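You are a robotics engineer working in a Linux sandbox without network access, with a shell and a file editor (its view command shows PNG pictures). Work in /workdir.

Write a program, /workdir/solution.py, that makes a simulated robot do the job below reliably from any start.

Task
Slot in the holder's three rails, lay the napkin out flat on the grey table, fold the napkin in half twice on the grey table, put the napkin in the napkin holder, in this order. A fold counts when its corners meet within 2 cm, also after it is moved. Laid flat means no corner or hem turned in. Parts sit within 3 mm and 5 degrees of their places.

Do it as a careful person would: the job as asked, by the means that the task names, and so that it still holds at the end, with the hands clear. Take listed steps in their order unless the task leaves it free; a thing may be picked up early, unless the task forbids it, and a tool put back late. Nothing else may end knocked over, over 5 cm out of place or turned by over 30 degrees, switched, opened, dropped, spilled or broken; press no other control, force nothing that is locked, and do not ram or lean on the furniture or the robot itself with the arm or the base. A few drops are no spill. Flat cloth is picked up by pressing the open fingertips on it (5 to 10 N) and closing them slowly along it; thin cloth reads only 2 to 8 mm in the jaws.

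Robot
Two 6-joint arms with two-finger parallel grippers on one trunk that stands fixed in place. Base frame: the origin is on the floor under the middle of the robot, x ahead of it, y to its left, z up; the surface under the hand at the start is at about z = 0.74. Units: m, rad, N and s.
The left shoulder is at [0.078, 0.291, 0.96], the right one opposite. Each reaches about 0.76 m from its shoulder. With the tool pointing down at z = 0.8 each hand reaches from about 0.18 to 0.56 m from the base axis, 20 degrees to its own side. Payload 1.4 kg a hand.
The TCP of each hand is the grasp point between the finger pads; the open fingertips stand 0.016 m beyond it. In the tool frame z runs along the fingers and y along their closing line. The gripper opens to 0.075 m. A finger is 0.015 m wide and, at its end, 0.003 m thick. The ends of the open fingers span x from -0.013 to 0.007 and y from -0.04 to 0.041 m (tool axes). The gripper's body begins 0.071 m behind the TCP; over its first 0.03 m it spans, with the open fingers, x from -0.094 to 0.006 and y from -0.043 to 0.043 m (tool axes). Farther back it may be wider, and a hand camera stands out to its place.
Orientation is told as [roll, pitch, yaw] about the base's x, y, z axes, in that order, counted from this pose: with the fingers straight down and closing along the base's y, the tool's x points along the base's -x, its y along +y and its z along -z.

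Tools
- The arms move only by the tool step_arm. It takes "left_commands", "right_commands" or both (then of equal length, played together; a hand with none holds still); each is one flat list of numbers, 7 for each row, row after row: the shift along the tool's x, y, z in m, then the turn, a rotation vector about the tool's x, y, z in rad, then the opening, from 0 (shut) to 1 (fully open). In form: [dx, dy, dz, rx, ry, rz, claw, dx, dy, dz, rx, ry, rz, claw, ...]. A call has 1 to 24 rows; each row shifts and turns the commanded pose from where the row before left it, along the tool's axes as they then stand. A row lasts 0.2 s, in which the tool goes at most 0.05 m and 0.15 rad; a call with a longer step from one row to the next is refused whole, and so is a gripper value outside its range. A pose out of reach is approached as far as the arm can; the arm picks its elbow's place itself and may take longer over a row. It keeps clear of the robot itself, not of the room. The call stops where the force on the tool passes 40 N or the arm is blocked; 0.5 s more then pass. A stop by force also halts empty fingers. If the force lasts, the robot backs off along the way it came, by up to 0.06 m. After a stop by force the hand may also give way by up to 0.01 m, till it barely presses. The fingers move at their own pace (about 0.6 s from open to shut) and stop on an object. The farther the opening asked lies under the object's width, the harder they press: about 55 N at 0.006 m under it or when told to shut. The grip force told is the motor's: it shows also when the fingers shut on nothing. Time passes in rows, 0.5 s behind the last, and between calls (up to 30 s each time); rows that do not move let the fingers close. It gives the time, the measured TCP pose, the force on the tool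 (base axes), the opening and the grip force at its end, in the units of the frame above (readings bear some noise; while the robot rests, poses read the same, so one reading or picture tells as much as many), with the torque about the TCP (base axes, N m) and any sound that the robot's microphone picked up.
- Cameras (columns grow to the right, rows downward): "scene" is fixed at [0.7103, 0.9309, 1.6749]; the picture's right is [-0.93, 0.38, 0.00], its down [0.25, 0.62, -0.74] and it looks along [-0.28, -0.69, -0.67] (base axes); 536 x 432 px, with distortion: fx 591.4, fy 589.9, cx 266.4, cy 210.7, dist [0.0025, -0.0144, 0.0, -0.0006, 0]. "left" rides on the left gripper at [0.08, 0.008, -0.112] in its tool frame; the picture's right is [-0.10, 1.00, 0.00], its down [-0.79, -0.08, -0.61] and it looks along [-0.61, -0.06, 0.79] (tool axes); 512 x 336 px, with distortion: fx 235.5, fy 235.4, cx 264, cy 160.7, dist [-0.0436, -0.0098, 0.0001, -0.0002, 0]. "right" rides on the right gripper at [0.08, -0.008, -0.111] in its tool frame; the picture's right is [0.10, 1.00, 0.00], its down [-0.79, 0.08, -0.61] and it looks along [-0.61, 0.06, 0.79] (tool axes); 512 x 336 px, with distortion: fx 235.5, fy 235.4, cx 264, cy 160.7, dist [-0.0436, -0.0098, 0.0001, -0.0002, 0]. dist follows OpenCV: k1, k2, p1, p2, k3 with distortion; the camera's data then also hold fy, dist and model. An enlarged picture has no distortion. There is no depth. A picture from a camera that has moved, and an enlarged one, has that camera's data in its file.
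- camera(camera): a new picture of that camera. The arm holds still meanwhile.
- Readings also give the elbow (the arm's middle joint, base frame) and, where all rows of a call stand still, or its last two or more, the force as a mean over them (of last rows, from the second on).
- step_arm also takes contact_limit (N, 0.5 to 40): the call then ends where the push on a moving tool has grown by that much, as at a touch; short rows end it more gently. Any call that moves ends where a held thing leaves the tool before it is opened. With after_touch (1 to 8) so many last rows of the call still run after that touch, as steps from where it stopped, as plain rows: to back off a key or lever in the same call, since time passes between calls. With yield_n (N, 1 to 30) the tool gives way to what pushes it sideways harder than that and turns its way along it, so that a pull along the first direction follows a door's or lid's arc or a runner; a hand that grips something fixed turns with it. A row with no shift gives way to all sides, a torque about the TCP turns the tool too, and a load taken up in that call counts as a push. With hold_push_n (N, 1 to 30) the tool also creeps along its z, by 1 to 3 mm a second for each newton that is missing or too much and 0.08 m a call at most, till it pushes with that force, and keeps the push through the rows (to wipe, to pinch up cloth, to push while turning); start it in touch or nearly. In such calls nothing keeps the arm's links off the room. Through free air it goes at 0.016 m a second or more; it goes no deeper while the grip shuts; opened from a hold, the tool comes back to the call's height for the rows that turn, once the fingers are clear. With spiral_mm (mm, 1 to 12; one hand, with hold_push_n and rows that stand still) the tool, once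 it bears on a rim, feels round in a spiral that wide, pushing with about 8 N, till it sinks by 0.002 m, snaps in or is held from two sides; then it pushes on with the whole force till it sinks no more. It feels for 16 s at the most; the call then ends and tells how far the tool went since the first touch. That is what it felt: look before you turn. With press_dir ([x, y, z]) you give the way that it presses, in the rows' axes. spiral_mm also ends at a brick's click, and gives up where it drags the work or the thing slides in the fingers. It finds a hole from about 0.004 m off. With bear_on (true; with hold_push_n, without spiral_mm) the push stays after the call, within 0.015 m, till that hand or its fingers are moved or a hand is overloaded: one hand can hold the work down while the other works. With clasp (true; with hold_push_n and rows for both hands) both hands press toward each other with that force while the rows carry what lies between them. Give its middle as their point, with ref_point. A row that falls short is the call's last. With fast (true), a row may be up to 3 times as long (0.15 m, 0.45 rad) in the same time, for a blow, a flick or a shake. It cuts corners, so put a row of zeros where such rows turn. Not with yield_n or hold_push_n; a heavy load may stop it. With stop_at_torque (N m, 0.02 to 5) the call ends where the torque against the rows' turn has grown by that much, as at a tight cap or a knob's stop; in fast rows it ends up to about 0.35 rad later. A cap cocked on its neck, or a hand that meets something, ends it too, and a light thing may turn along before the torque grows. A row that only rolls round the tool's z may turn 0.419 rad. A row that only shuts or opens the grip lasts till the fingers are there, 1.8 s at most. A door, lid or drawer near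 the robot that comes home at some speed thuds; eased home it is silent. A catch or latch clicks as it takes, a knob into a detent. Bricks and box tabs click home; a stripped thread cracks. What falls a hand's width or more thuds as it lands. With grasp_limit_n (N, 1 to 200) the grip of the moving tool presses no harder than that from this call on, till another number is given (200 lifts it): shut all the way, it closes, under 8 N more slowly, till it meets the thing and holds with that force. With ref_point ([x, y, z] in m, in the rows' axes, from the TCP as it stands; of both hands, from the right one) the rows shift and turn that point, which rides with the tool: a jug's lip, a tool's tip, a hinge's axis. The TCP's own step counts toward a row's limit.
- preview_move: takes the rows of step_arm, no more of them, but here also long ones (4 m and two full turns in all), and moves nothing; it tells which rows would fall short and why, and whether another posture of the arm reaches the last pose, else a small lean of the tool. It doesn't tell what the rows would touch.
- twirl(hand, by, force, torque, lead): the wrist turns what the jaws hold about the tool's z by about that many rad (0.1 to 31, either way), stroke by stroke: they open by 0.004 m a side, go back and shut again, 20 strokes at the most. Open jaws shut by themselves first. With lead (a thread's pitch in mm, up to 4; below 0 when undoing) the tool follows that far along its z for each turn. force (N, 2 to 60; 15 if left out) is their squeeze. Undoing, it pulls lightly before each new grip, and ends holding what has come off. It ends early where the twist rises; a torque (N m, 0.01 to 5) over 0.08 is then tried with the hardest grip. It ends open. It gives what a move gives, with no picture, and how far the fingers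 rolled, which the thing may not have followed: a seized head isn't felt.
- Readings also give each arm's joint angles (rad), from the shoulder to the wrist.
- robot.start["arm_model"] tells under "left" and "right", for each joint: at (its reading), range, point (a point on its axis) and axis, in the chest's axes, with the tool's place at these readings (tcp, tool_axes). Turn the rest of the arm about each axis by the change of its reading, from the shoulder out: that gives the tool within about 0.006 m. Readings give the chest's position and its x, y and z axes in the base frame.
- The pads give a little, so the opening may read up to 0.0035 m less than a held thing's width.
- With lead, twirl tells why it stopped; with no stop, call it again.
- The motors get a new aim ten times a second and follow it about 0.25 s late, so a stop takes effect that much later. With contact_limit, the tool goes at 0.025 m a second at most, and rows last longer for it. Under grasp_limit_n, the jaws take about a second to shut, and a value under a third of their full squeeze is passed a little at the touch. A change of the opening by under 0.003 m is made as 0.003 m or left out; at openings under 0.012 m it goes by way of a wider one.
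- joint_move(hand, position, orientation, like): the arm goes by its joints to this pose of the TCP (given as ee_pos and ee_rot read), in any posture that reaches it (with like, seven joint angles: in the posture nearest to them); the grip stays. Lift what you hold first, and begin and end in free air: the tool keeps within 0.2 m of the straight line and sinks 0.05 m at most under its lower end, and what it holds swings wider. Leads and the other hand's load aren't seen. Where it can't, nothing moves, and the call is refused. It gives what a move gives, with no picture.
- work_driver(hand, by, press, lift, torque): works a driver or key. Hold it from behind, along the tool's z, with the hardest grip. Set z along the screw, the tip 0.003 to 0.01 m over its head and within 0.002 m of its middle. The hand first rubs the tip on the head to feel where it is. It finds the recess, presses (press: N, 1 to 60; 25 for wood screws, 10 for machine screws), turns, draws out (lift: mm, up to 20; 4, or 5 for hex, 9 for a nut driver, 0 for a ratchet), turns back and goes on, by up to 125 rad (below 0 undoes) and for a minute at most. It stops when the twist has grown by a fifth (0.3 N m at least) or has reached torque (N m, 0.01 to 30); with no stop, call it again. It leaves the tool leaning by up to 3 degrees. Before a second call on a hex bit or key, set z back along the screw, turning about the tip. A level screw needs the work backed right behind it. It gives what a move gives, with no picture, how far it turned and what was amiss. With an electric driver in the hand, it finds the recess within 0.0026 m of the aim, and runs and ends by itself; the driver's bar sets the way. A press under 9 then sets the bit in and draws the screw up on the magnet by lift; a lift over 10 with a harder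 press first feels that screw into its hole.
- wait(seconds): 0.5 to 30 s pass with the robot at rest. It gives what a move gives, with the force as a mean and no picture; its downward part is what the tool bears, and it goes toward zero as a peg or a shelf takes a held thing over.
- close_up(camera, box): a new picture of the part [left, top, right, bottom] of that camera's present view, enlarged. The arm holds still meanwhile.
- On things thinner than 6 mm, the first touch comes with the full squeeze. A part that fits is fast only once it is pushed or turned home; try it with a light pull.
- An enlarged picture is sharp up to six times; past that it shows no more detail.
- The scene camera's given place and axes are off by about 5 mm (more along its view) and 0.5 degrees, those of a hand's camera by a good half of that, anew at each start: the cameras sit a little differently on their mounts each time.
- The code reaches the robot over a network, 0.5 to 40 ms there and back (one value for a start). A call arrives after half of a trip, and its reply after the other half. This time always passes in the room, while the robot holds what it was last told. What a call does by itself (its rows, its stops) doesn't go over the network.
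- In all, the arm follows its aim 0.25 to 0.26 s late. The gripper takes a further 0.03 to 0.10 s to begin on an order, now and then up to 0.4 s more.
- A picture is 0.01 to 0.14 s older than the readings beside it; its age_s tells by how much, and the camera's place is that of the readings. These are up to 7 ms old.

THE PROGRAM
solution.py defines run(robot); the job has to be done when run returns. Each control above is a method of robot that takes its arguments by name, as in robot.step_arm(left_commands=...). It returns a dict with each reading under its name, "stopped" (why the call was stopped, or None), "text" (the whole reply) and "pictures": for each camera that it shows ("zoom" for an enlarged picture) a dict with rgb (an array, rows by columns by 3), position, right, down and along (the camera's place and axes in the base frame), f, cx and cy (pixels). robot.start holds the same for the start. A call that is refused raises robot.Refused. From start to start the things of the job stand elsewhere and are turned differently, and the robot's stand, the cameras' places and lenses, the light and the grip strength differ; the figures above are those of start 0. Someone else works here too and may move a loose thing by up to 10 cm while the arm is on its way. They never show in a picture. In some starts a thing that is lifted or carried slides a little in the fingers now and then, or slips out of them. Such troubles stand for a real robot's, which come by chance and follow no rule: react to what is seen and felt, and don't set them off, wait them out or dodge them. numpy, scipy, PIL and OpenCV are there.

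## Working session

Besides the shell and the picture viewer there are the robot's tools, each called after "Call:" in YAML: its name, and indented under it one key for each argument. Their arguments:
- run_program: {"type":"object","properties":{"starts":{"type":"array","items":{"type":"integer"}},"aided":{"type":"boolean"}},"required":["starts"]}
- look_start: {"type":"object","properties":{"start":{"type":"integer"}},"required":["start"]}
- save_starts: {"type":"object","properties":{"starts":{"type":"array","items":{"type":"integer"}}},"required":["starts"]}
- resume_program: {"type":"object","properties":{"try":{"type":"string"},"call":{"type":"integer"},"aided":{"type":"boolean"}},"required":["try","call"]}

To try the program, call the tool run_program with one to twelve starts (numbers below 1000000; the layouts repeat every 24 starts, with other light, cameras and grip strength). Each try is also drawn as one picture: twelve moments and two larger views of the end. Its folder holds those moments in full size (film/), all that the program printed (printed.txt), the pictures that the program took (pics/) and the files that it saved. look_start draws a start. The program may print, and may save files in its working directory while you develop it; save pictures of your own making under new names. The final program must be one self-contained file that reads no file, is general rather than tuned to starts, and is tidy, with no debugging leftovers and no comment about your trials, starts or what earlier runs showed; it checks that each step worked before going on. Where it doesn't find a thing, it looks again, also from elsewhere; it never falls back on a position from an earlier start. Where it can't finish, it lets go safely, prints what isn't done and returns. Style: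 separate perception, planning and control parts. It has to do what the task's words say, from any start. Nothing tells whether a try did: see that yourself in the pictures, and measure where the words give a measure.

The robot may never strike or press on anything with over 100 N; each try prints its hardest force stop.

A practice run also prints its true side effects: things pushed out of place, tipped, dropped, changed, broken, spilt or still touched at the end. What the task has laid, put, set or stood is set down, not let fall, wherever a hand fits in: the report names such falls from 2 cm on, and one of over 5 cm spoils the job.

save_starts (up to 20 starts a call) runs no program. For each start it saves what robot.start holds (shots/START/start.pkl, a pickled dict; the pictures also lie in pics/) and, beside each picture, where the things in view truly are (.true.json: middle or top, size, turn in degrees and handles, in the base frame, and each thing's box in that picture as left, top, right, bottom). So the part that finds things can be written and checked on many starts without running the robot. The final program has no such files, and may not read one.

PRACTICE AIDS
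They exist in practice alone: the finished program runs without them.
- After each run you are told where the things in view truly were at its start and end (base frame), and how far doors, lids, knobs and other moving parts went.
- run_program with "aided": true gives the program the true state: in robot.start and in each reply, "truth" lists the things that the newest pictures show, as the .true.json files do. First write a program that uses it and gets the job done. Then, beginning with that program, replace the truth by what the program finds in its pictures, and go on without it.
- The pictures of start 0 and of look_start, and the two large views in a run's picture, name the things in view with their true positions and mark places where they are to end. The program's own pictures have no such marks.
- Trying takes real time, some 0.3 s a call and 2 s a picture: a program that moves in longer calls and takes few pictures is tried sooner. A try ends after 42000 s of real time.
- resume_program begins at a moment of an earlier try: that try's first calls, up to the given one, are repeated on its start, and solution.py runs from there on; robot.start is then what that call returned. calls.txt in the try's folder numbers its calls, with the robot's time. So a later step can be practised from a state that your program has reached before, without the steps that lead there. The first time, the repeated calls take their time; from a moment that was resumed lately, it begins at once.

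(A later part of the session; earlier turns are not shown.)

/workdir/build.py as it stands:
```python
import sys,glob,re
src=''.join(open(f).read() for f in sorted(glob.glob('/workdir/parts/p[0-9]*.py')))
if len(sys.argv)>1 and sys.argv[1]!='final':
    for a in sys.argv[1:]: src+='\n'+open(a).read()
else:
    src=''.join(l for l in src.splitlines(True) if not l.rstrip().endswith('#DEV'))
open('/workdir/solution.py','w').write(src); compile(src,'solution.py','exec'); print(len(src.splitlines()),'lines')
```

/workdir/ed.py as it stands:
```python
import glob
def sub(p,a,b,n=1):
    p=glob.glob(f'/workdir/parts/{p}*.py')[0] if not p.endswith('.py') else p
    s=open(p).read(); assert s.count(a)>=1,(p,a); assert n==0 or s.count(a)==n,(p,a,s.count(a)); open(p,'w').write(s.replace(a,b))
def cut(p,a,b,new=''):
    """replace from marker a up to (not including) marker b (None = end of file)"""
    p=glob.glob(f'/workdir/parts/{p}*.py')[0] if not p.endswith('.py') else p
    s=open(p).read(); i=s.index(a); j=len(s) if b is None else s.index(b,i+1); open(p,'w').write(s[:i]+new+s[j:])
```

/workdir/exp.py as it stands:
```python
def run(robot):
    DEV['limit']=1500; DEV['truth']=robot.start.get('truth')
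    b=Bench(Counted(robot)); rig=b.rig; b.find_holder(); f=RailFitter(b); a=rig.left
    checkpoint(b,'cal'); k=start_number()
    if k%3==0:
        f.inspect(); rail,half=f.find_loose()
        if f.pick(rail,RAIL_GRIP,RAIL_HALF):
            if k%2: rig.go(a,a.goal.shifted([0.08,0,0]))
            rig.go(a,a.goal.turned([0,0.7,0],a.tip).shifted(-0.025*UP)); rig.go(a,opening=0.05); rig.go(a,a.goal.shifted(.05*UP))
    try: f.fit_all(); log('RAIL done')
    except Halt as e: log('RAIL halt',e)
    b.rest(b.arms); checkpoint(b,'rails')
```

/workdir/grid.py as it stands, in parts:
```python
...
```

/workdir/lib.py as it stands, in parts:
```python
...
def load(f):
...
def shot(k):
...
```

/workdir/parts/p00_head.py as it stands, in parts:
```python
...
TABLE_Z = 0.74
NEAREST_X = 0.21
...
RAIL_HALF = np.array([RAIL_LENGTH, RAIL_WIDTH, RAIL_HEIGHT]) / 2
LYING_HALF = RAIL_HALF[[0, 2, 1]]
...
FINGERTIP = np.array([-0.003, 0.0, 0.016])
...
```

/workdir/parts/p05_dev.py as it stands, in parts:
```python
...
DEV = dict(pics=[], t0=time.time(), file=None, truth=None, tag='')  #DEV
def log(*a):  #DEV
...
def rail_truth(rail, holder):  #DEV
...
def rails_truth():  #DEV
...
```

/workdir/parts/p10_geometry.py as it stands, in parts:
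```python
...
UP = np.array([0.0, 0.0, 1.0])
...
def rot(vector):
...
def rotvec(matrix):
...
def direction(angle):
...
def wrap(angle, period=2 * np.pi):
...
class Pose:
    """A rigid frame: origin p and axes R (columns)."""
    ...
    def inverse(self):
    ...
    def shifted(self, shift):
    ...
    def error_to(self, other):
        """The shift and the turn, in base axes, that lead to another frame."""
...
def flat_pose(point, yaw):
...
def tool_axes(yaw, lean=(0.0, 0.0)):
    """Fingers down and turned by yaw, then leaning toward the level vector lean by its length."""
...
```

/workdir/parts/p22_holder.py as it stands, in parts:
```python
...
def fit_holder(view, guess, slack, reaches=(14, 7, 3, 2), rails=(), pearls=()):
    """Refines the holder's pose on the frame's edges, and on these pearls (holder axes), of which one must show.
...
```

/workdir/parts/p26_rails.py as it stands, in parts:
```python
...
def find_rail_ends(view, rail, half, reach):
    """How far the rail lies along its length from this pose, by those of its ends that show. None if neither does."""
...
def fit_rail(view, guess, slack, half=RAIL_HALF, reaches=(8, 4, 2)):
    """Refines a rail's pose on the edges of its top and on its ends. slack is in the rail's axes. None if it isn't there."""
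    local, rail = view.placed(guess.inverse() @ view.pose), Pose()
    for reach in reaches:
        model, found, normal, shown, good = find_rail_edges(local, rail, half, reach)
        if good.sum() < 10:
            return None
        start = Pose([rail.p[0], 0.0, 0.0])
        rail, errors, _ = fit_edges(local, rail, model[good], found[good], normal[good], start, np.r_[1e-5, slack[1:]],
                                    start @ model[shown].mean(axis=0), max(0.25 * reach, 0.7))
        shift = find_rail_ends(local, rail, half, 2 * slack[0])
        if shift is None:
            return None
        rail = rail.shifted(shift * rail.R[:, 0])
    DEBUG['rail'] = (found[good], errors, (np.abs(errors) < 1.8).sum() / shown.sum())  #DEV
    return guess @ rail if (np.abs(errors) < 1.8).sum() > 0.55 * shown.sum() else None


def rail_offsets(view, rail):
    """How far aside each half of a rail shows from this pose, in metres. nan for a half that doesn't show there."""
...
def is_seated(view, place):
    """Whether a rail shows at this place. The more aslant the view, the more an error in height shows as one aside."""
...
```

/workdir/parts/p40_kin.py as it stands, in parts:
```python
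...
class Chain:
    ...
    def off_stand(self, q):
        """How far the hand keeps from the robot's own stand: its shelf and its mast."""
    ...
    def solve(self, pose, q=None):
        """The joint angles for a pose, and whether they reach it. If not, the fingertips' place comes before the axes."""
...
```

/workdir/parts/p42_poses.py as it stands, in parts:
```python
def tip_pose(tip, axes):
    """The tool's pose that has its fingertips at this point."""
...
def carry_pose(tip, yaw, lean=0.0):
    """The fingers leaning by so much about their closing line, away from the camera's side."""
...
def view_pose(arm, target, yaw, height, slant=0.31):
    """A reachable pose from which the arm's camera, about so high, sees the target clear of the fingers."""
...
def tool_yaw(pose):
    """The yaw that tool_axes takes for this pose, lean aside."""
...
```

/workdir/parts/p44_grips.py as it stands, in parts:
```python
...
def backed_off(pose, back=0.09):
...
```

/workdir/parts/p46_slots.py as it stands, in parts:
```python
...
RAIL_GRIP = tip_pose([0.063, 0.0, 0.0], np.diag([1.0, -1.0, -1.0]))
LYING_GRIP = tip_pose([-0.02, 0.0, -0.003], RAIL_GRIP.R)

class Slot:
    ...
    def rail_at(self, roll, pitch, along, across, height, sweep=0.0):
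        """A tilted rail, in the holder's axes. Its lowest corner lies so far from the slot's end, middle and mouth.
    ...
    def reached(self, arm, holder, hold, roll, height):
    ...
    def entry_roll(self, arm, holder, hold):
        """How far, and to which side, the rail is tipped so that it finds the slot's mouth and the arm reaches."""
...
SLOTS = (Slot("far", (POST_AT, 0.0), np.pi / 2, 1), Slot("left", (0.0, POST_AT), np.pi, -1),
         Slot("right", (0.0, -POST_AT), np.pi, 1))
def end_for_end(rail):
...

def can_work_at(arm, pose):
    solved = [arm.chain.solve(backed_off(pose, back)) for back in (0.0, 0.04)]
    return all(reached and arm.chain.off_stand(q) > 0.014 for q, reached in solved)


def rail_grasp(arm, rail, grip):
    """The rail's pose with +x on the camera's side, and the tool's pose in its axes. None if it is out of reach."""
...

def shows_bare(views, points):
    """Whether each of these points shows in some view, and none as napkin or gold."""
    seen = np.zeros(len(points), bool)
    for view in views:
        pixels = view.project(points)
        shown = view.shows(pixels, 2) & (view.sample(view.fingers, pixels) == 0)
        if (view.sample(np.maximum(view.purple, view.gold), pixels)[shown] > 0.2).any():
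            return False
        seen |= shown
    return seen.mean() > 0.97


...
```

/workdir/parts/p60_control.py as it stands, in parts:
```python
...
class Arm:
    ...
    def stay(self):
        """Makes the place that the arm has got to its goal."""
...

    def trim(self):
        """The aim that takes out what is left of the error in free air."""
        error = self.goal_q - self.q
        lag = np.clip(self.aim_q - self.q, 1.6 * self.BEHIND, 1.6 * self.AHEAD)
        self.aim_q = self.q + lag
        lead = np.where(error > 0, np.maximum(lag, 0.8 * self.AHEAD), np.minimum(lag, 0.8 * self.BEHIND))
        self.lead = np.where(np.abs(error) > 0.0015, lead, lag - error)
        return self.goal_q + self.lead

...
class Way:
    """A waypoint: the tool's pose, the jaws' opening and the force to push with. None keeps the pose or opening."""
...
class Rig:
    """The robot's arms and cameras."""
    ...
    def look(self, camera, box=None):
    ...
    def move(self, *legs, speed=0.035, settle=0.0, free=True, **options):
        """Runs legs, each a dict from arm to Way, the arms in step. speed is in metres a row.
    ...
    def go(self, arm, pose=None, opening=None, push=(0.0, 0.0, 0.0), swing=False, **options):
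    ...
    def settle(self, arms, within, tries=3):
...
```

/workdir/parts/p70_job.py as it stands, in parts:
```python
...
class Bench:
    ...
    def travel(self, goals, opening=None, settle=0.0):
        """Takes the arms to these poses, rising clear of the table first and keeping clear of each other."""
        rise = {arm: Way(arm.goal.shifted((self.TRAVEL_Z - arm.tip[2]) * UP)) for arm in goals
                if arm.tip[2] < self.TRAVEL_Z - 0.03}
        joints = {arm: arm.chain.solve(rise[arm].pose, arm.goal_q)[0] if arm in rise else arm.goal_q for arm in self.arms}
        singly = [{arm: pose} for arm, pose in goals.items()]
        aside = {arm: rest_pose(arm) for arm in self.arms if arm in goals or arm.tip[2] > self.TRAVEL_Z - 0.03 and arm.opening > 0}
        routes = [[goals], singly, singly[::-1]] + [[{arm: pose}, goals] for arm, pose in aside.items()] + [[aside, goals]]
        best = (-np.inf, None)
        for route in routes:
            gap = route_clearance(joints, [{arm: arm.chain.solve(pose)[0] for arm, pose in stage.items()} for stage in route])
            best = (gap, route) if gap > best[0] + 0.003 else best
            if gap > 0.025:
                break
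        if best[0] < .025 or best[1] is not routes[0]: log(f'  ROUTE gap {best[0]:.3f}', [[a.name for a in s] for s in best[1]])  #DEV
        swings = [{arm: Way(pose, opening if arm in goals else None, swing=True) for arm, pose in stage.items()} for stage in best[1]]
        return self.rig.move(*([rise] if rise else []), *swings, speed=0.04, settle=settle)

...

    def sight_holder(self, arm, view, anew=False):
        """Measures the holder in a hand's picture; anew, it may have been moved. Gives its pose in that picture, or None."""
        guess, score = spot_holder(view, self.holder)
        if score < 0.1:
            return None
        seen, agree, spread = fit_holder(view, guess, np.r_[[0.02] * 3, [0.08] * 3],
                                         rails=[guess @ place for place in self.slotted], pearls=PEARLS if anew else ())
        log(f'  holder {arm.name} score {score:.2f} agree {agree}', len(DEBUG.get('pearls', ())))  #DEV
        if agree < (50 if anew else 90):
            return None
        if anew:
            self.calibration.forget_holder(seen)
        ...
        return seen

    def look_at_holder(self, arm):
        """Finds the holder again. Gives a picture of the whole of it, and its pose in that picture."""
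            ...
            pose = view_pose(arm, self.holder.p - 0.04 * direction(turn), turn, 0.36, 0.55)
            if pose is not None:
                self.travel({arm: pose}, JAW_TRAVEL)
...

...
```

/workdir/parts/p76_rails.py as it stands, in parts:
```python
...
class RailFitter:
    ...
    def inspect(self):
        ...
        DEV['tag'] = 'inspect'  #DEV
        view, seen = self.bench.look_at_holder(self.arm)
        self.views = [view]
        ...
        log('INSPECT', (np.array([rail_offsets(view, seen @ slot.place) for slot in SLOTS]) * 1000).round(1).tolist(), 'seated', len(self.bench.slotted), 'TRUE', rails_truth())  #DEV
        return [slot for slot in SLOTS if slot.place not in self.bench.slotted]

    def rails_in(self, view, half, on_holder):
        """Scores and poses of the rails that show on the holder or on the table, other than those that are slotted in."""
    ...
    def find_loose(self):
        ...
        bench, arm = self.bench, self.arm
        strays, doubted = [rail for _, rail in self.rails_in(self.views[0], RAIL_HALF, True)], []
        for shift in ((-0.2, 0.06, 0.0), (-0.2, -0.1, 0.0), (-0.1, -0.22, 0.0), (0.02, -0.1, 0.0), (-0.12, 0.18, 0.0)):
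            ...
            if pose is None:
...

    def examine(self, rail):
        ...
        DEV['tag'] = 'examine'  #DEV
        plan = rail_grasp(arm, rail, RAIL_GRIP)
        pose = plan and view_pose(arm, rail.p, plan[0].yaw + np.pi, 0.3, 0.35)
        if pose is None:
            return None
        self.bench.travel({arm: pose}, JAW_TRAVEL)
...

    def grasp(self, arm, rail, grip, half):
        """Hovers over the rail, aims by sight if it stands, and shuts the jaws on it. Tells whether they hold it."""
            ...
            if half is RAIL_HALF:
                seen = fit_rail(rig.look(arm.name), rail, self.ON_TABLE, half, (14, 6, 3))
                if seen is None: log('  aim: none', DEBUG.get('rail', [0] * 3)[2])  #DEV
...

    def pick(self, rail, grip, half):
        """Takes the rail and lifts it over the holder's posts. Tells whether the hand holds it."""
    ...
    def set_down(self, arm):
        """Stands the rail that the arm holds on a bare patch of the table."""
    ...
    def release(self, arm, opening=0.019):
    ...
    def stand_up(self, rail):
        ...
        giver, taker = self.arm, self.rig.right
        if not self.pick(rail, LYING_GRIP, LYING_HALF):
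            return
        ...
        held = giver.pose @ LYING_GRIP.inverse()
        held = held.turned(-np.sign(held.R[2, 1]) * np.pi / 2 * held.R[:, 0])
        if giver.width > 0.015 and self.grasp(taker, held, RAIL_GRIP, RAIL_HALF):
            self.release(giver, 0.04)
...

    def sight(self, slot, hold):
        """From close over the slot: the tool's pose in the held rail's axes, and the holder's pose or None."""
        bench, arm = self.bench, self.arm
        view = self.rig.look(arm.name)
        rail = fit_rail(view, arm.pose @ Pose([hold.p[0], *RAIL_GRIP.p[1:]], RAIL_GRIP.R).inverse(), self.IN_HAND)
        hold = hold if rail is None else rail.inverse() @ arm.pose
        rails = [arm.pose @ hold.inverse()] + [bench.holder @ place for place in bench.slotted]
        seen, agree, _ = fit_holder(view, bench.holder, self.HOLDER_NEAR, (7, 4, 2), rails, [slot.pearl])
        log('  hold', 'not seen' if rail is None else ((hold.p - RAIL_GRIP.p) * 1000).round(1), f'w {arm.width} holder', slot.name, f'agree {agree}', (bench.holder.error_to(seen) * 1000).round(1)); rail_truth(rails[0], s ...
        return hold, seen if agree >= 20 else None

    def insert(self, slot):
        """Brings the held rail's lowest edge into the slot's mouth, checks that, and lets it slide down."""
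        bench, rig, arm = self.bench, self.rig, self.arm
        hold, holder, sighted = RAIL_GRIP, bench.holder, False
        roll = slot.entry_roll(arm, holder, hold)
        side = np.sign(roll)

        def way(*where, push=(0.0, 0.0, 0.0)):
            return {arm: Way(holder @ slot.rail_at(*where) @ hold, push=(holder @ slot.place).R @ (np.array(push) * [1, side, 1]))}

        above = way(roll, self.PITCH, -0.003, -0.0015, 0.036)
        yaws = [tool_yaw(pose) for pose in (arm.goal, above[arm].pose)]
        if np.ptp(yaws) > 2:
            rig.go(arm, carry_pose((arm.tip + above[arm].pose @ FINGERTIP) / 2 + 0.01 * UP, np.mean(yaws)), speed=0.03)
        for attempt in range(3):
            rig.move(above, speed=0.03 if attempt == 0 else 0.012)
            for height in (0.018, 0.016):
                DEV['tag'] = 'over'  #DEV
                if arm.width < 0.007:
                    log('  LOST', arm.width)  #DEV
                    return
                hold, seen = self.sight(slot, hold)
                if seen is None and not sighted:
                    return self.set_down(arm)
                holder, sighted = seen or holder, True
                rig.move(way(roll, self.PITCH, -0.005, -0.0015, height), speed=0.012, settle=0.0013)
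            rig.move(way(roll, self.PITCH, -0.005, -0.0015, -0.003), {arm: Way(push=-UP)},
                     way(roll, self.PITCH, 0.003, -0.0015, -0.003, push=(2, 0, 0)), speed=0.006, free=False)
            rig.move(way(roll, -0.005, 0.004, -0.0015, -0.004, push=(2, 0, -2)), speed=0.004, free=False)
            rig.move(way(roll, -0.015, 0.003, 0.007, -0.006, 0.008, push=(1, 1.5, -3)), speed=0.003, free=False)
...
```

```bash
cd /workdir && awk '/^LYING/{c++} c==1' runs/025_start63/log.txt | grep -v "cal chi" | cut -c1-150 | head -48; python sheet.py '025_start58' 4 0.8 tag=rails
```

```text
LYING [([0.376, 0.26], -101, 0.75), ([0.216, -0.187], -90, 0.63), ([0.254, -0.187], -90, 0.63), ([0.254, 0.219], -110, 0.58), ([0.757, 0.531], -87, 0.
    t=78.9 real=150 l n=24 tip=[378.2 241.1 922.4] miss=[2.1 0.  0.7] rot=[0.  0.3 3.1] lag=[-10.  23. -21.  -4.  14.  33.] F=[-4.4, -0.4, -1.0] w=0.0
    t=79.7 real=152 l n=1 tip=[381.5 241.8 922.2] miss=[-1.2 -0.7  0.8] rot=[ 0.1  0.4 -0. ] lag=[ -7.  23. -20.  -4.  16.  21.] F=[-5.5, -0.8, -1.4] 
  pic 20 left examine
  EXAMINE [0.376 0.26 ] [([0.382, 0.258], -102, 0.8, 'lying')]
    t=85.0 real=163 l n=4 tip=[382.2 278.4 823.8] miss=[ 4.4 -0.4 -0.8] rot=[ 0.  -0.5 -0.3] lag=[ -8.  29.   5. -24. -15. -22.] F=[0.0, -0.9, 2.9] w=
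    t=86.4 real=166 l n=4 tip=[382.  278.1 768.8] miss=[ 4.6 -0.1 -0.8] rot=[ 0.1 -0.4  0.1] lag=[ -8.  29.   3. -21. -13. -15.] F=[-1.2, -0.2, 5.0] w
    t=87.1 real=167 l n=1 tip=[381.4 277.4 767.3] miss=[5.2 0.6 0.7] rot=[ 0.2 -0.9  0.3] lag=[  9.  29. -16. -31.  15.  20.] F=[-7.0, 1.0, 4.5] w=0.0
    t=87.8 real=169 l n=1 tip=[381.  277.9 766.9] miss=[5.5 0.1 1.1] rot=[ 0.3 -1.1  0.1] lag=[ 11.  27. -21. -38.  19.  24.] F=[-6.6, 0.3, 2.4] w=0.0
    t=88.6 real=171 l n=1 tip=[381.5 277.6 767.6] miss=[5.1 0.4 0.4] rot=[-0.1 -1.   0. ] lag=[  9. -22. -24. -41.  17.  23.] F=[-2.2, 1.1, -2.0] w=0.
    t=89.8 real=174 l n=3 tip=[372.2 278.  745.4] miss=[14.4 -0.  -2.4] rot=[-0.3 -2.9 -0.1] lag=[  9.  29.   9. -70.   8.  15.] F=[-1.8, 0.9, 6.7] w=
    t=90.5 real=176 l n=1 tip=[373.5 278.6 745.2] miss=[13.  -0.6 -2.2] rot=[-0.3 -2.5  0.6] lag=[ 10.  38. -16. -72. -20.  -5.] F=[-7.3, 1.9, 9.6] w=
    t=91.2 real=179 l n=1 tip=[373.5 278.6 744.6] miss=[13.  -0.6 -1.6] rot=[-0.3 -2.5  1. ] lag=[ 10.  39. -22. -69. -27.  31.] F=[-9.8, 2.6, 12.4] w
    t=91.9 real=181 l n=1 tip=[374.2 278.2 744.8] miss=[12.3 -0.2 -1.8] rot=[ 0.1 -2.3  0.8] lag=[ 12.  39. -27. -67. -25.  45.] F=[-14.2, 2.1, 13.4] 
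    t=93.3 real=185 l n=2 tip=[387.  277.5 742.2] miss=[-0.4  0.5  0.8] rot=[0.3 0.2 0.3] lag=[ 12.  18. -15.  -9.  -9.  25.] F=[-6.9, 1.9, 10.1] w=0.
    t=94.9 real=190 l n=5 tip=[414.2 279.6 802.6] miss=[-27.6  -1.6   2.4] rot=[-0.3  8.3 -0.5] lag=[ 12.  -4. -66. 188. -13.  11.] F=[0.6, 0.6, -3.0]
    t=98.6 real=202 l n=16 tip=[444.6  34.2 828.3] miss=[-24.6  -4.2   1.7] rot=[-1.2  7.9 -0.3] lag=[ 18.  32. -22.  82. -74.  16.] F=[-5.6, 1.6, 1.0
    t=99.4 real=204 l n=1 tip=[429.1  30.  829.7] miss=[-9.1  0.   0.3] rot=[0.5 4.1 1.3] lag=[ 19.  34. -24.  66. -29.  54.] F=[-6.3, 2.6, 0.6] w=0.0
    t=100.2 real=207 l n=1 tip=[419.3  29.7 831.4] miss=[ 0.7  0.3 -1.4] rot=[ 0.1 -0.2  0.3] lag=[ 16.  32. -16.  11. -19.  33.] F=[-4.9, 1.7, 0.3] w
    t=103.1 real=214 r n=12 tip=[332.5 -27.1 883.5] miss=[3.7 2.9 7. ] rot=[ 1.2 -0.2 -1.2] lag=[  7.   7.  17. -37. -25.  49.] F=[-0.1, -0.8, 3.6] w=
  pic 21 right aim
  aim [23.7  1.9 -1.5] 1.0
    t=104.5 real=218 r n=4 tip=[306.8   8.7 841.9] miss=[5.8 3.8 7.5] rot=[ 0.8 -0.7 -0.9] lag=[ 10.   8.   6. -26.  18.  38.] F=[0.7, -0.3, 2.5] w=0.
    t=105.3 real=220 r n=1 tip=[309.   11.5 842.7] miss=[3.6 1.  6.6] rot=[ 0.6 -0.6 -0. ] lag=[  6. -33. -21. -17.  13.  26.] F=[2.0, -0.9, -3.1] w=0
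    t=106.0 real=222 r n=1 tip=[314.3  12.9 850.4] miss=[-1.7 -0.5 -1. ] rot=[ 0.1  1.2 -0.2] lag=[-11. -26. -22.  17. -23.  -7.] F=[-0.2, 0.5, -3.3] 
    t=106.7 real=225 r n=1 tip=[311.6  11.7 848. ] miss=[1.  0.7 1.4] rot=[ 0.1  0.  -0.5] lag=[-11.  13. -20.  14. -20.  25.] F=[-2.8, -0.5, 0.7] w=0
  pic 22 right aim
  aim [13.2  0.7 -1.3] 0.2
    t=107.9 real=228 r n=3 tip=[294.4  26.9 824.7] miss=[5.  2.4 6.1] rot=[ 0.6 -0.9 -0.6] lag=[  9.   7.  10. -23.  20.  26.] F=[1.3, -1.6, 3.0] w=0.
    t=108.7 real=230 r n=1 tip=[297.9  29.2 827.4] miss=[1.5 0.1 3.4] rot=[ 0.2 -0.1  0.1] lag=[  7. -28. -17. -12.  15.  22.] F=[2.6, -0.2, -2.8] w=0
    t=109.4 real=231 r n=1 tip=[300.7  29.7 830.7] miss=[-1.3 -0.4  0.2] rot=[ 0.1  1.1 -0.1] lag=[-11. -23. -22.  22. -23.  -8.] F=[0.1, 1.2, -2.0] w
    t=110.1 real=233 r n=1 tip=[298.4  28.3 829. ] miss=[1.  1.  1.8] rot=[ 0.4  0.  -0.3] lag=[-12.  13. -20.  14. -25.  23.] F=[-4.9, -2.3, 1.2] w=0
    t=111.0 real=236 r n=2 tip=[298.   28.7 829.5] miss=[1.5 0.6 1.4] rot=[ 0.3 -0.3 -0.3] lag=[-11.  12. -10.   3. -13.  20.] F=[-3.0, -1.5, 1.1] w=0
    t=112.9 real=241 l n=6 tip=[416.9  30.1 833.5] miss=[ 2.  -0.5 -1.9] rot=[ 0.  -0.7  0.1] lag=[ 11.  22.  -9.  -5. -10.  19.] F=[-5.1, 0.6, 0.2] w
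    t=114.5 real=245 l n=5 tip=[418.7  80.7 883.5] miss=[ 0.6 -1.5 -2.5] rot=[0.3 0.2 0.2] lag=[ -6. -21. -14.   6. -10.  -9.] F=[2.0, -0.6, -2.9] w=0
    t=117.1 real=251 l n=10 tip=[291.5 421.3 941.6] miss=[-1.5 -1.3 -1.6] rot=[0.7 0.9 0.1] lag=[  3. -25.  22.  13.  33.  -4.] F=[5.1, 1.2, 1.2] w=0.
SET DOWN [ 0.3058 -0.015   0.752 ] -1.5707963267948966
    t=121.2 real=264 r n=16 tip=[302.  -80.1 817.1] miss=[3.8 2.1 4.9] rot=[ 0.7 -0.5 -0.5] lag=[  4.  12. -26.  19.  13. -14.] F=[-2.4, -4.4, -0.5] w
    t=123.6 real=270 r n=9 tip=[302.6 -81.6 752.5] miss=[ 3.2  3.5 -4.5] rot=[ 1.  -0.3 -1.2] lag=[  4.  41.  14. -47.   1.  -3.] F=[0.0, -1.4, 10.2] 
    t=124.9 real=273 r n=4 tip=[300.1 -84.7 745.8] miss=[2.4 3.2 6.7] rot=[ 0.9 -0.4 -1. ] lag=[ 7.  2.  8. -7. 10. -4.] F=[0.7, -0.8, 2.0] w=0.019 gf
    t=126.5 real=276 r n=5 tip=[301.9 -81.  821. ] miss=[1.  0.6 1.5] rot=[ 0.4 -0.  -1.3] lag=[  5. -28. -19.  15.  10.   7.] F=[0.4, -1.1, -2.5] w=0
    t=130.0 real=281 r n=15 tip=[ 291.  -418.2  941.1] miss=[-1.  -1.8 -1.1] rot=[ 0.4  0.2 -0.1] lag=[-20. -22. -14.  14. -19.  10.] F=[0.0, 1.0, -2.
    t=132.4 real=283 l n=9 tip=[402.4 159.5 995.9] miss=[ 1.9 -3.5 -2.7] rot=[0.2 0.3 0.8] lag=[ 17.  38. -27.  16.  20.  38.] F=[-5.8, 3.4, -3.7] w=0
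  pic 23 left inspect
  holder left score 0.64 agree 274 3
INSPECT [[nan, nan], [nan, nan], [nan, nan]] seated 0 TRUE [[-252, 55, 12, 0], [-208, -13, 12, 0], [-249, -125, 26, 8]]
    t=137.1 real=292 l n=15 tip=[334.8 275.7 957.6] miss=[-0.7 -1.3 -2.5] rot=[ 0.6  0.9 -0.1] lag=[ -0. -12.  10. -10.  -8. -10.] F=[3.9, -1.9, 1.6] 
  pic 24 left rails
7
```

View /workdir/view/a.png

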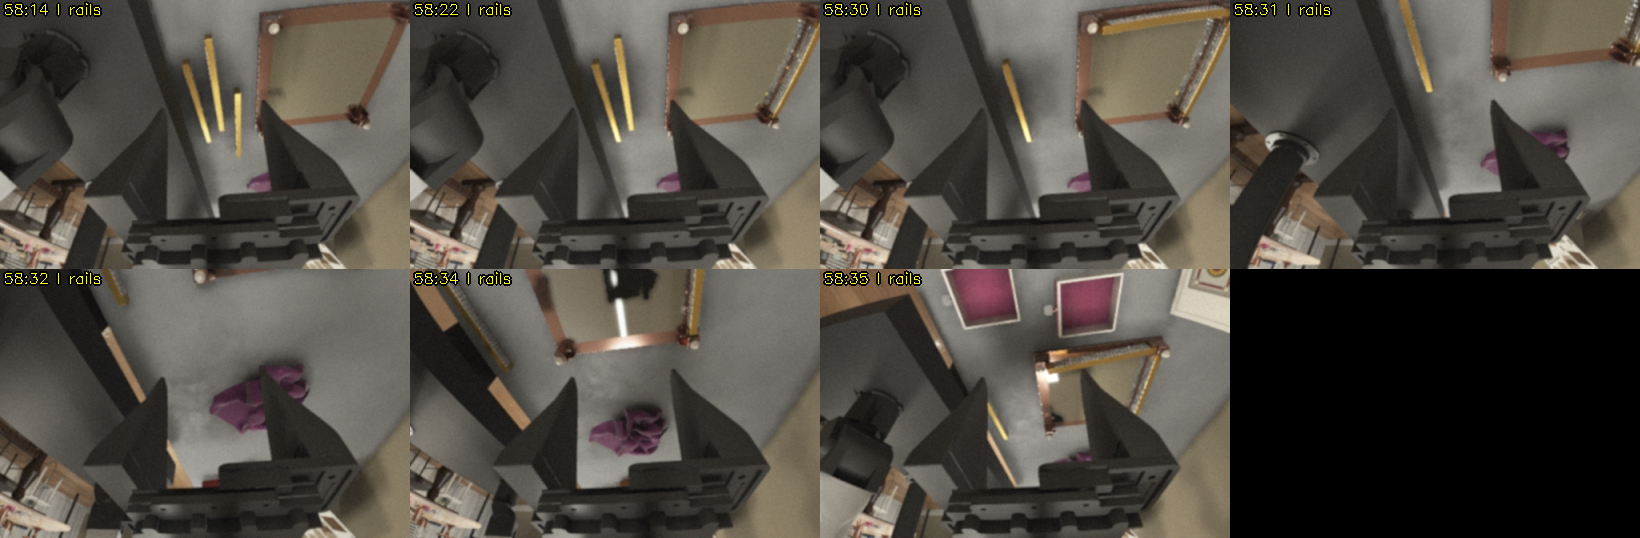

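```bash
cd /workdir && grep -E "RAILS|EXAMINE|pic .* (rails|exam)" runs/025_start58/log.txt | cut -c1-150
```

```text
  pic 14 left rails
RAILS [([0.186, 0.129], -86), ([0.225, 0.164], -86), ([0.27, 0.058], -90)] strays 0
  pic 15 left examine
  EXAMINE [0.27  0.058] [([0.261, 0.04], -88, 0.92, '')]
  pic 22 left rails
RAILS [([0.222, 0.165], -87), ([0.187, 0.129], -86)] strays 0
  pic 23 left examine
  EXAMINE [0.222 0.165] [([0.223, 0.154], -86, 0.9, '')]
  pic 30 left rails
RAILS [([0.185, 0.131], -84)] strays 0
  pic 31 left rails
RAILS [([0.183, 0.117], -84)] strays 0
  pic 32 left rails
RAILS [] strays 0
  pic 33 left examine
  EXAMINE [0.654 0.532] []
  pic 34 left rails
RAILS [([0.192, 0.121], -86)] strays 0
  pic 35 left rails
RAILS [([0.19, 0.137], -86), ([0.177, 0.152], -76)] strays 0
```

```bash
cd /workdir && cat > t14.py <<'EOF'
from lib import *
class R: pass
r=R(); r.start=shot(10)[0]; rig=Rig(r); a=rig.left
for y in (0.0,.13,.3):
  for x in (.17,.175,.18,.185,.19,.2):
    rail=flat_pose([x,y,.752],np.radians(-85)); p=rail_grasp(a,rail,RAIL_GRIP)
    print(x,y,None if p is None else (round(np.degrees(p[0].yaw)),rotvec(p[1].R@RAIL_GRIP.R.T).round(2)[0]),[view_pose(a,rail.p,yaw,.3,.35) is not None for yaw in (-1.5,1.5)])
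EOF
python t14.py; python - <<'EOF'
import json,glob
xs=[]
for k in range(24):
    try: T=json.load(open(f'/workdir/shots/{k}/pics/000_scene.true.json'))['things']
    except: continue
    r=[t['centre'] for t in T if 'rail' in t['name']]
    if r: xs.append((min(r)[:2],k))
print(sorted(xs)[:6])
EOF
```

```text
0.17 0.0 None [False, False]
0.175 0.0 None [False, False]
0.18 0.0 None [False, False]
0.185 0.0 None [False, True]
0.19 0.0 (95, np.float64(0.38)) [False, True]
0.2 0.0 (95, np.float64(0.3)) [False, True]
0.17 0.13 None [False, False]
0.175 0.13 None [False, False]
0.18 0.13 None [False, False]
0.185 0.13 None [False, True]
0.19 0.13 (95, np.float64(0.38)) [False, True]
0.2 0.13 (95, np.float64(0.3)) [False, True]
0.17 0.3 None [False, False]
0.175 0.3 (-85, np.float64(-0.5)) [False, False]
0.18 0.3 (-85, np.float64(-0.5)) [False, False]
0.185 0.3 (-85, np.float64(-0.5)) [False, True]
0.19 0.3 (95, np.float64(0.38)) [False, True]
0.2 0.3 (95, np.float64(0.3)) [False, True]
[([0.191, 0.121], 10), ([0.203, 0.166], 7), ([0.207, 0.322], 3), ([0.209, 0.189], 17), ([0.218, 0.221], 19), ([0.228, 0.154], 8)]
```

```bash
cd /workdir && awk '/^LYING/{c++} c==2' runs/025_start63/log.txt | grep -v "cal chi" | cut -c1-180 | head -18; grep -A12 "RAILS" runs/025_start69/log.txt | grep -B12 -m1 LOST | cut -c1-180 | tail -3
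```

```text
LYING [([0.526, 0.312], -177, 0.95), ([0.219, -0.187], -90, 0.62), ([0.255, 0.219], -110, 0.58), ([0.754, 0.521], -86, 0.55)]
    t=258.6 real=608 l n=15 tip=[528.5 303.1 896.1] miss=[-9.7  1.1 -3. ] rot=[-0.3  2.2  0.8] lag=[-15.  10.  24.  25.  11.  26.] F=[-11.3, -0.5, -3.3] w=0.0724 gf=0.1 
  pic 47 left examine
  EXAMINE [0.526 0.312] [([0.533, 0.308], -174, 0.77, 'lying')]
    t=265.2 real=626 l n=8 tip=[409.9 157.2 994.7] miss=[-0.1 -1.3 -1.4] rot=[0.1 0.1 0.4] lag=[ 14. -23.  16. -17.  18.  28.] F=[6.3, -2.5, 2.0] w=0.0724 gf=0.0 
  pic 48 left inspect
  holder left score 0.51 agree 224 3
INSPECT [[0.3, -0.1], [nan, nan], [nan, nan]] seated 1 TRUE [[-253, 55, 12, 0], [114, 1, 20, 0], [-14, 147, 6, 90]]
    t=270.0 real=636 l n=15 tip=[335.3 275.2 957.2] miss=[-1.6 -0.7 -2.2] rot=[-0.1  0.8 -0.1] lag=[ -9. -18.  15. -10. -19. -19.] F=[4.5, -2.2, 2.3] w=0.0724 gf=0.1 
  pic 49 left rails
RAILS [([0.291, 0.214], -90)] strays 0
```

```bash
cd /workdir && cat > e1.py <<'EOF'
from ed import *
sub('p60','''        lag = np.clip(self.aim_q - self.q, 1.6 * self.BEHIND, 1.6 * self.AHEAD)
        self.aim_q = self.q + lag
        lead =''','''        lag = np.clip(self.aim_q - self.q, 1.6 * self.BEHIND, 1.6 * self.AHEAD)
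        lead =''')
sub('p60','''    def trim(self):''','''    def stand_free(self):
        """Takes in that the arm stands in free air: the robot's command lies no farther off than friction allows."""
        self.aim_q = self.q + np.clip(self.aim_q - self.q, 1.6 * self.BEHIND, 1.6 * self.AHEAD)

    def trim(self):''')
sub('p70','''        return self.rig.move(*([rise] if rise else []), *swings, speed=0.04, settle=settle)''','''        self.rig.move(*([rise] if rise else []), *swings, speed=0.04)
        for arm in goals:
            arm.stand_free()
        if settle:
            self.rig.settle(list(goals), settle)''')
cut('p70','    def look_at_holder','            if pose is not None','''    def look_at_holder(self, arm, yaw=0.0):
        """Finds the holder again. Gives a picture of the whole of it, and its pose in that picture."""
        for turn in yaw + np.array([0.0, 0.0, 0.3, -0.3, 0.6]):
            pose = view_pose(arm, self.holder.p - 0.04 * direction(turn), turn, 0.36, 0.55)
''')
sub('p26','''        shift = find_rail_ends(local, rail, half, 2 * slack[0])''','''        shift = find_rail_ends(local, rail, half, 2 * slack[0]) if slack[0] else 0.0''')
sub('p46','''LYING_GRIP = tip_pose([-0.02, 0.0, -0.003], RAIL_GRIP.R)''','''LYING_GRIPS = [tip_pose([-0.02, 0.0, -0.003], rot([0.0, lean, 0.0]) @ RAIL_GRIP.R) for lean in (0.0, 0.25, 0.5)]''')
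cut('p46','def can_work_at','def shows_bare','''def can_work_at(arm, pose, margin=0.014):
    solved = [arm.chain.solve(backed_off(pose, back)) for back in (0.0, 0.04)]
    return all(reached and arm.chain.off_stand(q) > margin for q, reached in solved)


def rail_grasp(arm, rail, grip):
    """The rail's pose with +x on the camera's side, and the tool's pose in its axes. None if it is out of reach."""
    for margin in (0.014, 0.003):
        options = []
        for turned in (rail, end_for_end(rail)):
            for roll in (0.0, 0.1, -0.1, 0.2, -0.2, 0.3, -0.3, 0.38, -0.38, 0.5, -0.5)[0 if margin > 0.01 else 7:]:
                leaning = grip.turned([roll, 0.0, 0.0], grip @ FINGERTIP)
                if can_work_at(arm, turned @ leaning, margin):
                    options.append((4 * abs(roll) + 0.3 * abs(arm.chain.solve(turned @ leaning)[0][5]), turned, leaning))
                    break
        if options:
            return min(options, key=lambda option: option[0])[1:]
    return None


''')
cut('p76',"        view, seen = self.bench.look_at_holder(self.arm)","        return [slot for","""        sights = [self.bench.look_at_holder(self.arm, yaw) for yaw in (-1.45, 0.0)]
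        self.views = [view for view, _ in sights]
        self.bench.slotted = [slot.place for slot in SLOTS if all(is_seated(view, seen @ slot.place) for view, seen in sights)]
        log('INSPECT', *[(np.array([rail_offsets(view, seen @ slot.place) for slot in SLOTS]) * 1000).round(1).tolist() for view, seen in sights], 'seated', len(self.bench.slotted), 'TRUE', rails_truth())  #DEV
""")
sub('p76',"strays, doubted = [rail for _, rail in self.rails_in(self.views[0], RAIL_HALF, True)], []","strays, doubted = [rail for view in self.views for _, rail in self.rails_in(view, RAIL_HALF, True)], []")
sub('p76','''        plan = rail_grasp(arm, rail, RAIL_GRIP)
        pose = plan and view_pose(arm, rail.p, plan[0].yaw + np.pi, 0.3, 0.35)
        if pose is None:
''','''        yaws = sorted((wrap(rail.yaw), wrap(rail.yaw + np.pi)), key=lambda yaw: abs(yaw + 0.3))
        poses = (view_pose(arm, np.maximum(rail.p, [NEAREST_X + 0.01, -1, 0]), yaw, 0.3, 0.35) for yaw in yaws)
        pose = next((pose for pose in poses if pose is not None), None)
        if pose is None:
''')
sub('p76','''    def grasp(self, arm, rail, grip, half):''','''    def grasp(self, arm, rail, grip, half, slack=ON_TABLE):''')
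sub('p76',"fit_rail(rig.look(arm.name), rail, self.ON_TABLE, half, (14, 6, 3))","fit_rail(rig.look(arm.name), rail, slack, half, (14, 6, 3))")
cut('p76',"        if not self.pick(rail, LYING_GRIP","        held = held.turned","""        grip = next((grip for grip in LYING_GRIPS if rail_grasp(giver, rail, grip)), None)
        if grip is None or not self.pick(rail, grip, LYING_HALF):
            return
        offer = tip_pose([0.42, 0.03, TABLE_Z + 0.09], tool_axes(0.0, (0.0, -np.pi / 4)))
        self.bench.travel({giver: offer @ LYING_GRIPS[0].inverse() @ grip}, settle=0.002)
        held = giver.pose @ grip.inverse()
""")
sub('p76',"self.grasp(taker, held, RAIL_GRIP, RAIL_HALF):","self.grasp(taker, held, RAIL_GRIP, RAIL_HALF, self.ON_TABLE * [0, 1, 1, 1, 1, 1]):")
cut('p76','    def sight',None,'''    def sight(self, slot, hold):
        """From close over the slot: the tool's pose in the held rail's axes, and the holder's pose. None for one not seen."""
        bench, arm = self.bench, self.arm
        view = self.rig.look(arm.name)
        rail = fit_rail(view, arm.pose @ Pose([hold.p[0], *RAIL_GRIP.p[1:]], RAIL_GRIP.R).inverse(), self.IN_HAND)
        rails = [rail or arm.pose @ hold.inverse()] + [bench.holder @ place for place in bench.slotted]
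        seen, agree, _ = fit_holder(view, bench.holder, self.HOLDER_NEAR, (7, 4, 2), rails, [slot.pearl])
        log('  hold', 'not seen' if rail is None else (((rail.inverse() @ arm.pose).p - RAIL_GRIP.p) * 1000).round(1), f'w {arm.width} holder', slot.name, f'agree {agree}', (bench.holder.error_to(seen) * 1000).round(1)); rail_truth(rails[0], seen)  #DEV
        return rail and rail.inverse() @ arm.pose, seen if agree >= 20 else None

    def insert(self, slot):
        """Tips the held rail into the slot's mouth, one end after the other, and lets it slide down.

        Where that goes wrong, it stands the rail on the table again."""
        bench, rig, arm = self.bench, self.rig, self.arm
        hold, holder, sighted = RAIL_GRIP, bench.holder, [False, False]
        roll = slot.entry_roll(arm, holder, hold)
        side = np.sign(roll)

        def way(*where, push=(0.0, 0.0, 0.0)):
            return {arm: Way(holder @ slot.rail_at(*where) @ hold, push=(holder @ slot.place).R @ (np.array(push) * [1, side, 1]))}

        def astray(height):
            rail = (holder @ slot.place).inverse() @ arm.pose @ hold.inverse()
            log('  STATE', slot.name, height, (rail.p * 1000).round(1), np.degrees(rotvec(rail.R)).round(1), rig.reply['left_wrist_force'], arm.width)  #DEV
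            return abs(rail.p[1]) + RAIL_HALF[0] * abs(rail.yaw) > 0.009 or rail.p[2] > height

        above = way(roll, self.PITCH, -0.003, 0.0, 0.036, -0.003)
        yaws = [tool_yaw(pose) for pose in (arm.goal, above[arm].pose)]
        if np.ptp(yaws) > 2:
            rig.go(arm, carry_pose((arm.tip + above[arm].pose @ FINGERTIP) / 2 + 0.01 * UP, np.mean(yaws)), speed=0.03)
        rig.move(above, speed=0.03)
        for height in (0.018, 0.016):
            DEV['tag'] = 'over'  #DEV
            if arm.width < 0.007:
                log('  LOST', arm.width)  #DEV
                return
            seen = self.sight(slot, hold)
            hold, holder, sighted = seen[0] or hold, seen[1] or holder, np.logical_or(sighted, [part is not None for part in seen])
            rig.move(way(roll, self.PITCH, -0.005, 0.0, height, -0.003), speed=0.012, settle=0.0013)
        if all(sighted):
            rig.move(way(roll, self.PITCH, -0.005, 0.0, -0.003, -0.003), {arm: Way(push=-UP)},
                     way(roll, self.PITCH, 0.002, 0.003, -0.004, -0.008, push=(1.5, 0, -1)),
                     way(roll, self.PITCH, 0.003, 0.008, -0.006, -0.014, push=(2, 2, -1)), speed=0.004, free=False)
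            DEV['tag'] = 'one end'; self.sight(slot, hold); astray(0)  #DEV
            rig.move(way(roll, -0.005, 0.004, 0.007, -0.006, -0.011, push=(2, 0.5, -1)), speed=0.004, free=False)
            rig.move(way(roll, -0.015, 0.002, 0.008, -0.007, 0.007, push=(0.5, 1.5, -2)), speed=0.003, free=False)
            DEV['tag'] = 'wedged'  #DEV
            seen = self.sight(slot, hold)
            hold, holder = seen[0] or hold, seen[1] or holder
            upright = slot.reached(arm, holder, hold, 0.04 * side, -0.01)
            if not astray(0.024):
                if upright:
                    rig.move(way(0.02 * side, -0.01, 0.001, 0.008, -0.008, 0.002, push=(0, 1, -3)),
                             way(0.02 * side, 0.0, 0.0, 0.006, -0.0195, push=(0, 0, -4)), speed=0.005, free=False)
                if not upright or not astray(0.011):
                    self.release(arm)
                    bench.slotted.append(slot.place)
                    return
        arm.stay()
        rig.go(arm, arm.goal.shifted(0.05 * UP), speed=0.012)
        self.set_down(arm)
''')
EOF
python e1.py && python build.py exp.py && python t14.py | grep -E "^0.1[78]" | cut -c1-60 && sed -i "s/if k%3==0:/if k%6==3:/" exp.py && python build.py exp.py
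```

```text
1994 lines
0.17 0.0 None [False, False]
0.175 0.0 (95, np.float64(0.5)) [False, False]
0.18 0.0 (95, np.float64(0.38)) [False, False]
0.185 0.0 (95, np.float64(0.38)) [False, True]
0.17 0.13 None [False, False]
0.175 0.13 (95, np.float64(0.5)) [False, False]
0.18 0.13 (95, np.float64(0.38)) [False, False]
0.185 0.13 (95, np.float64(0.38)) [False, True]
0.17 0.3 (-85, np.float64(-0.5)) [False, False]
0.175 0.3 (-85, np.float64(-0.5)) [False, False]
0.18 0.3 (-85, np.float64(-0.5)) [False, False]
0.185 0.3 (-85, np.float64(-0.5)) [False, True]
1994 lines
```

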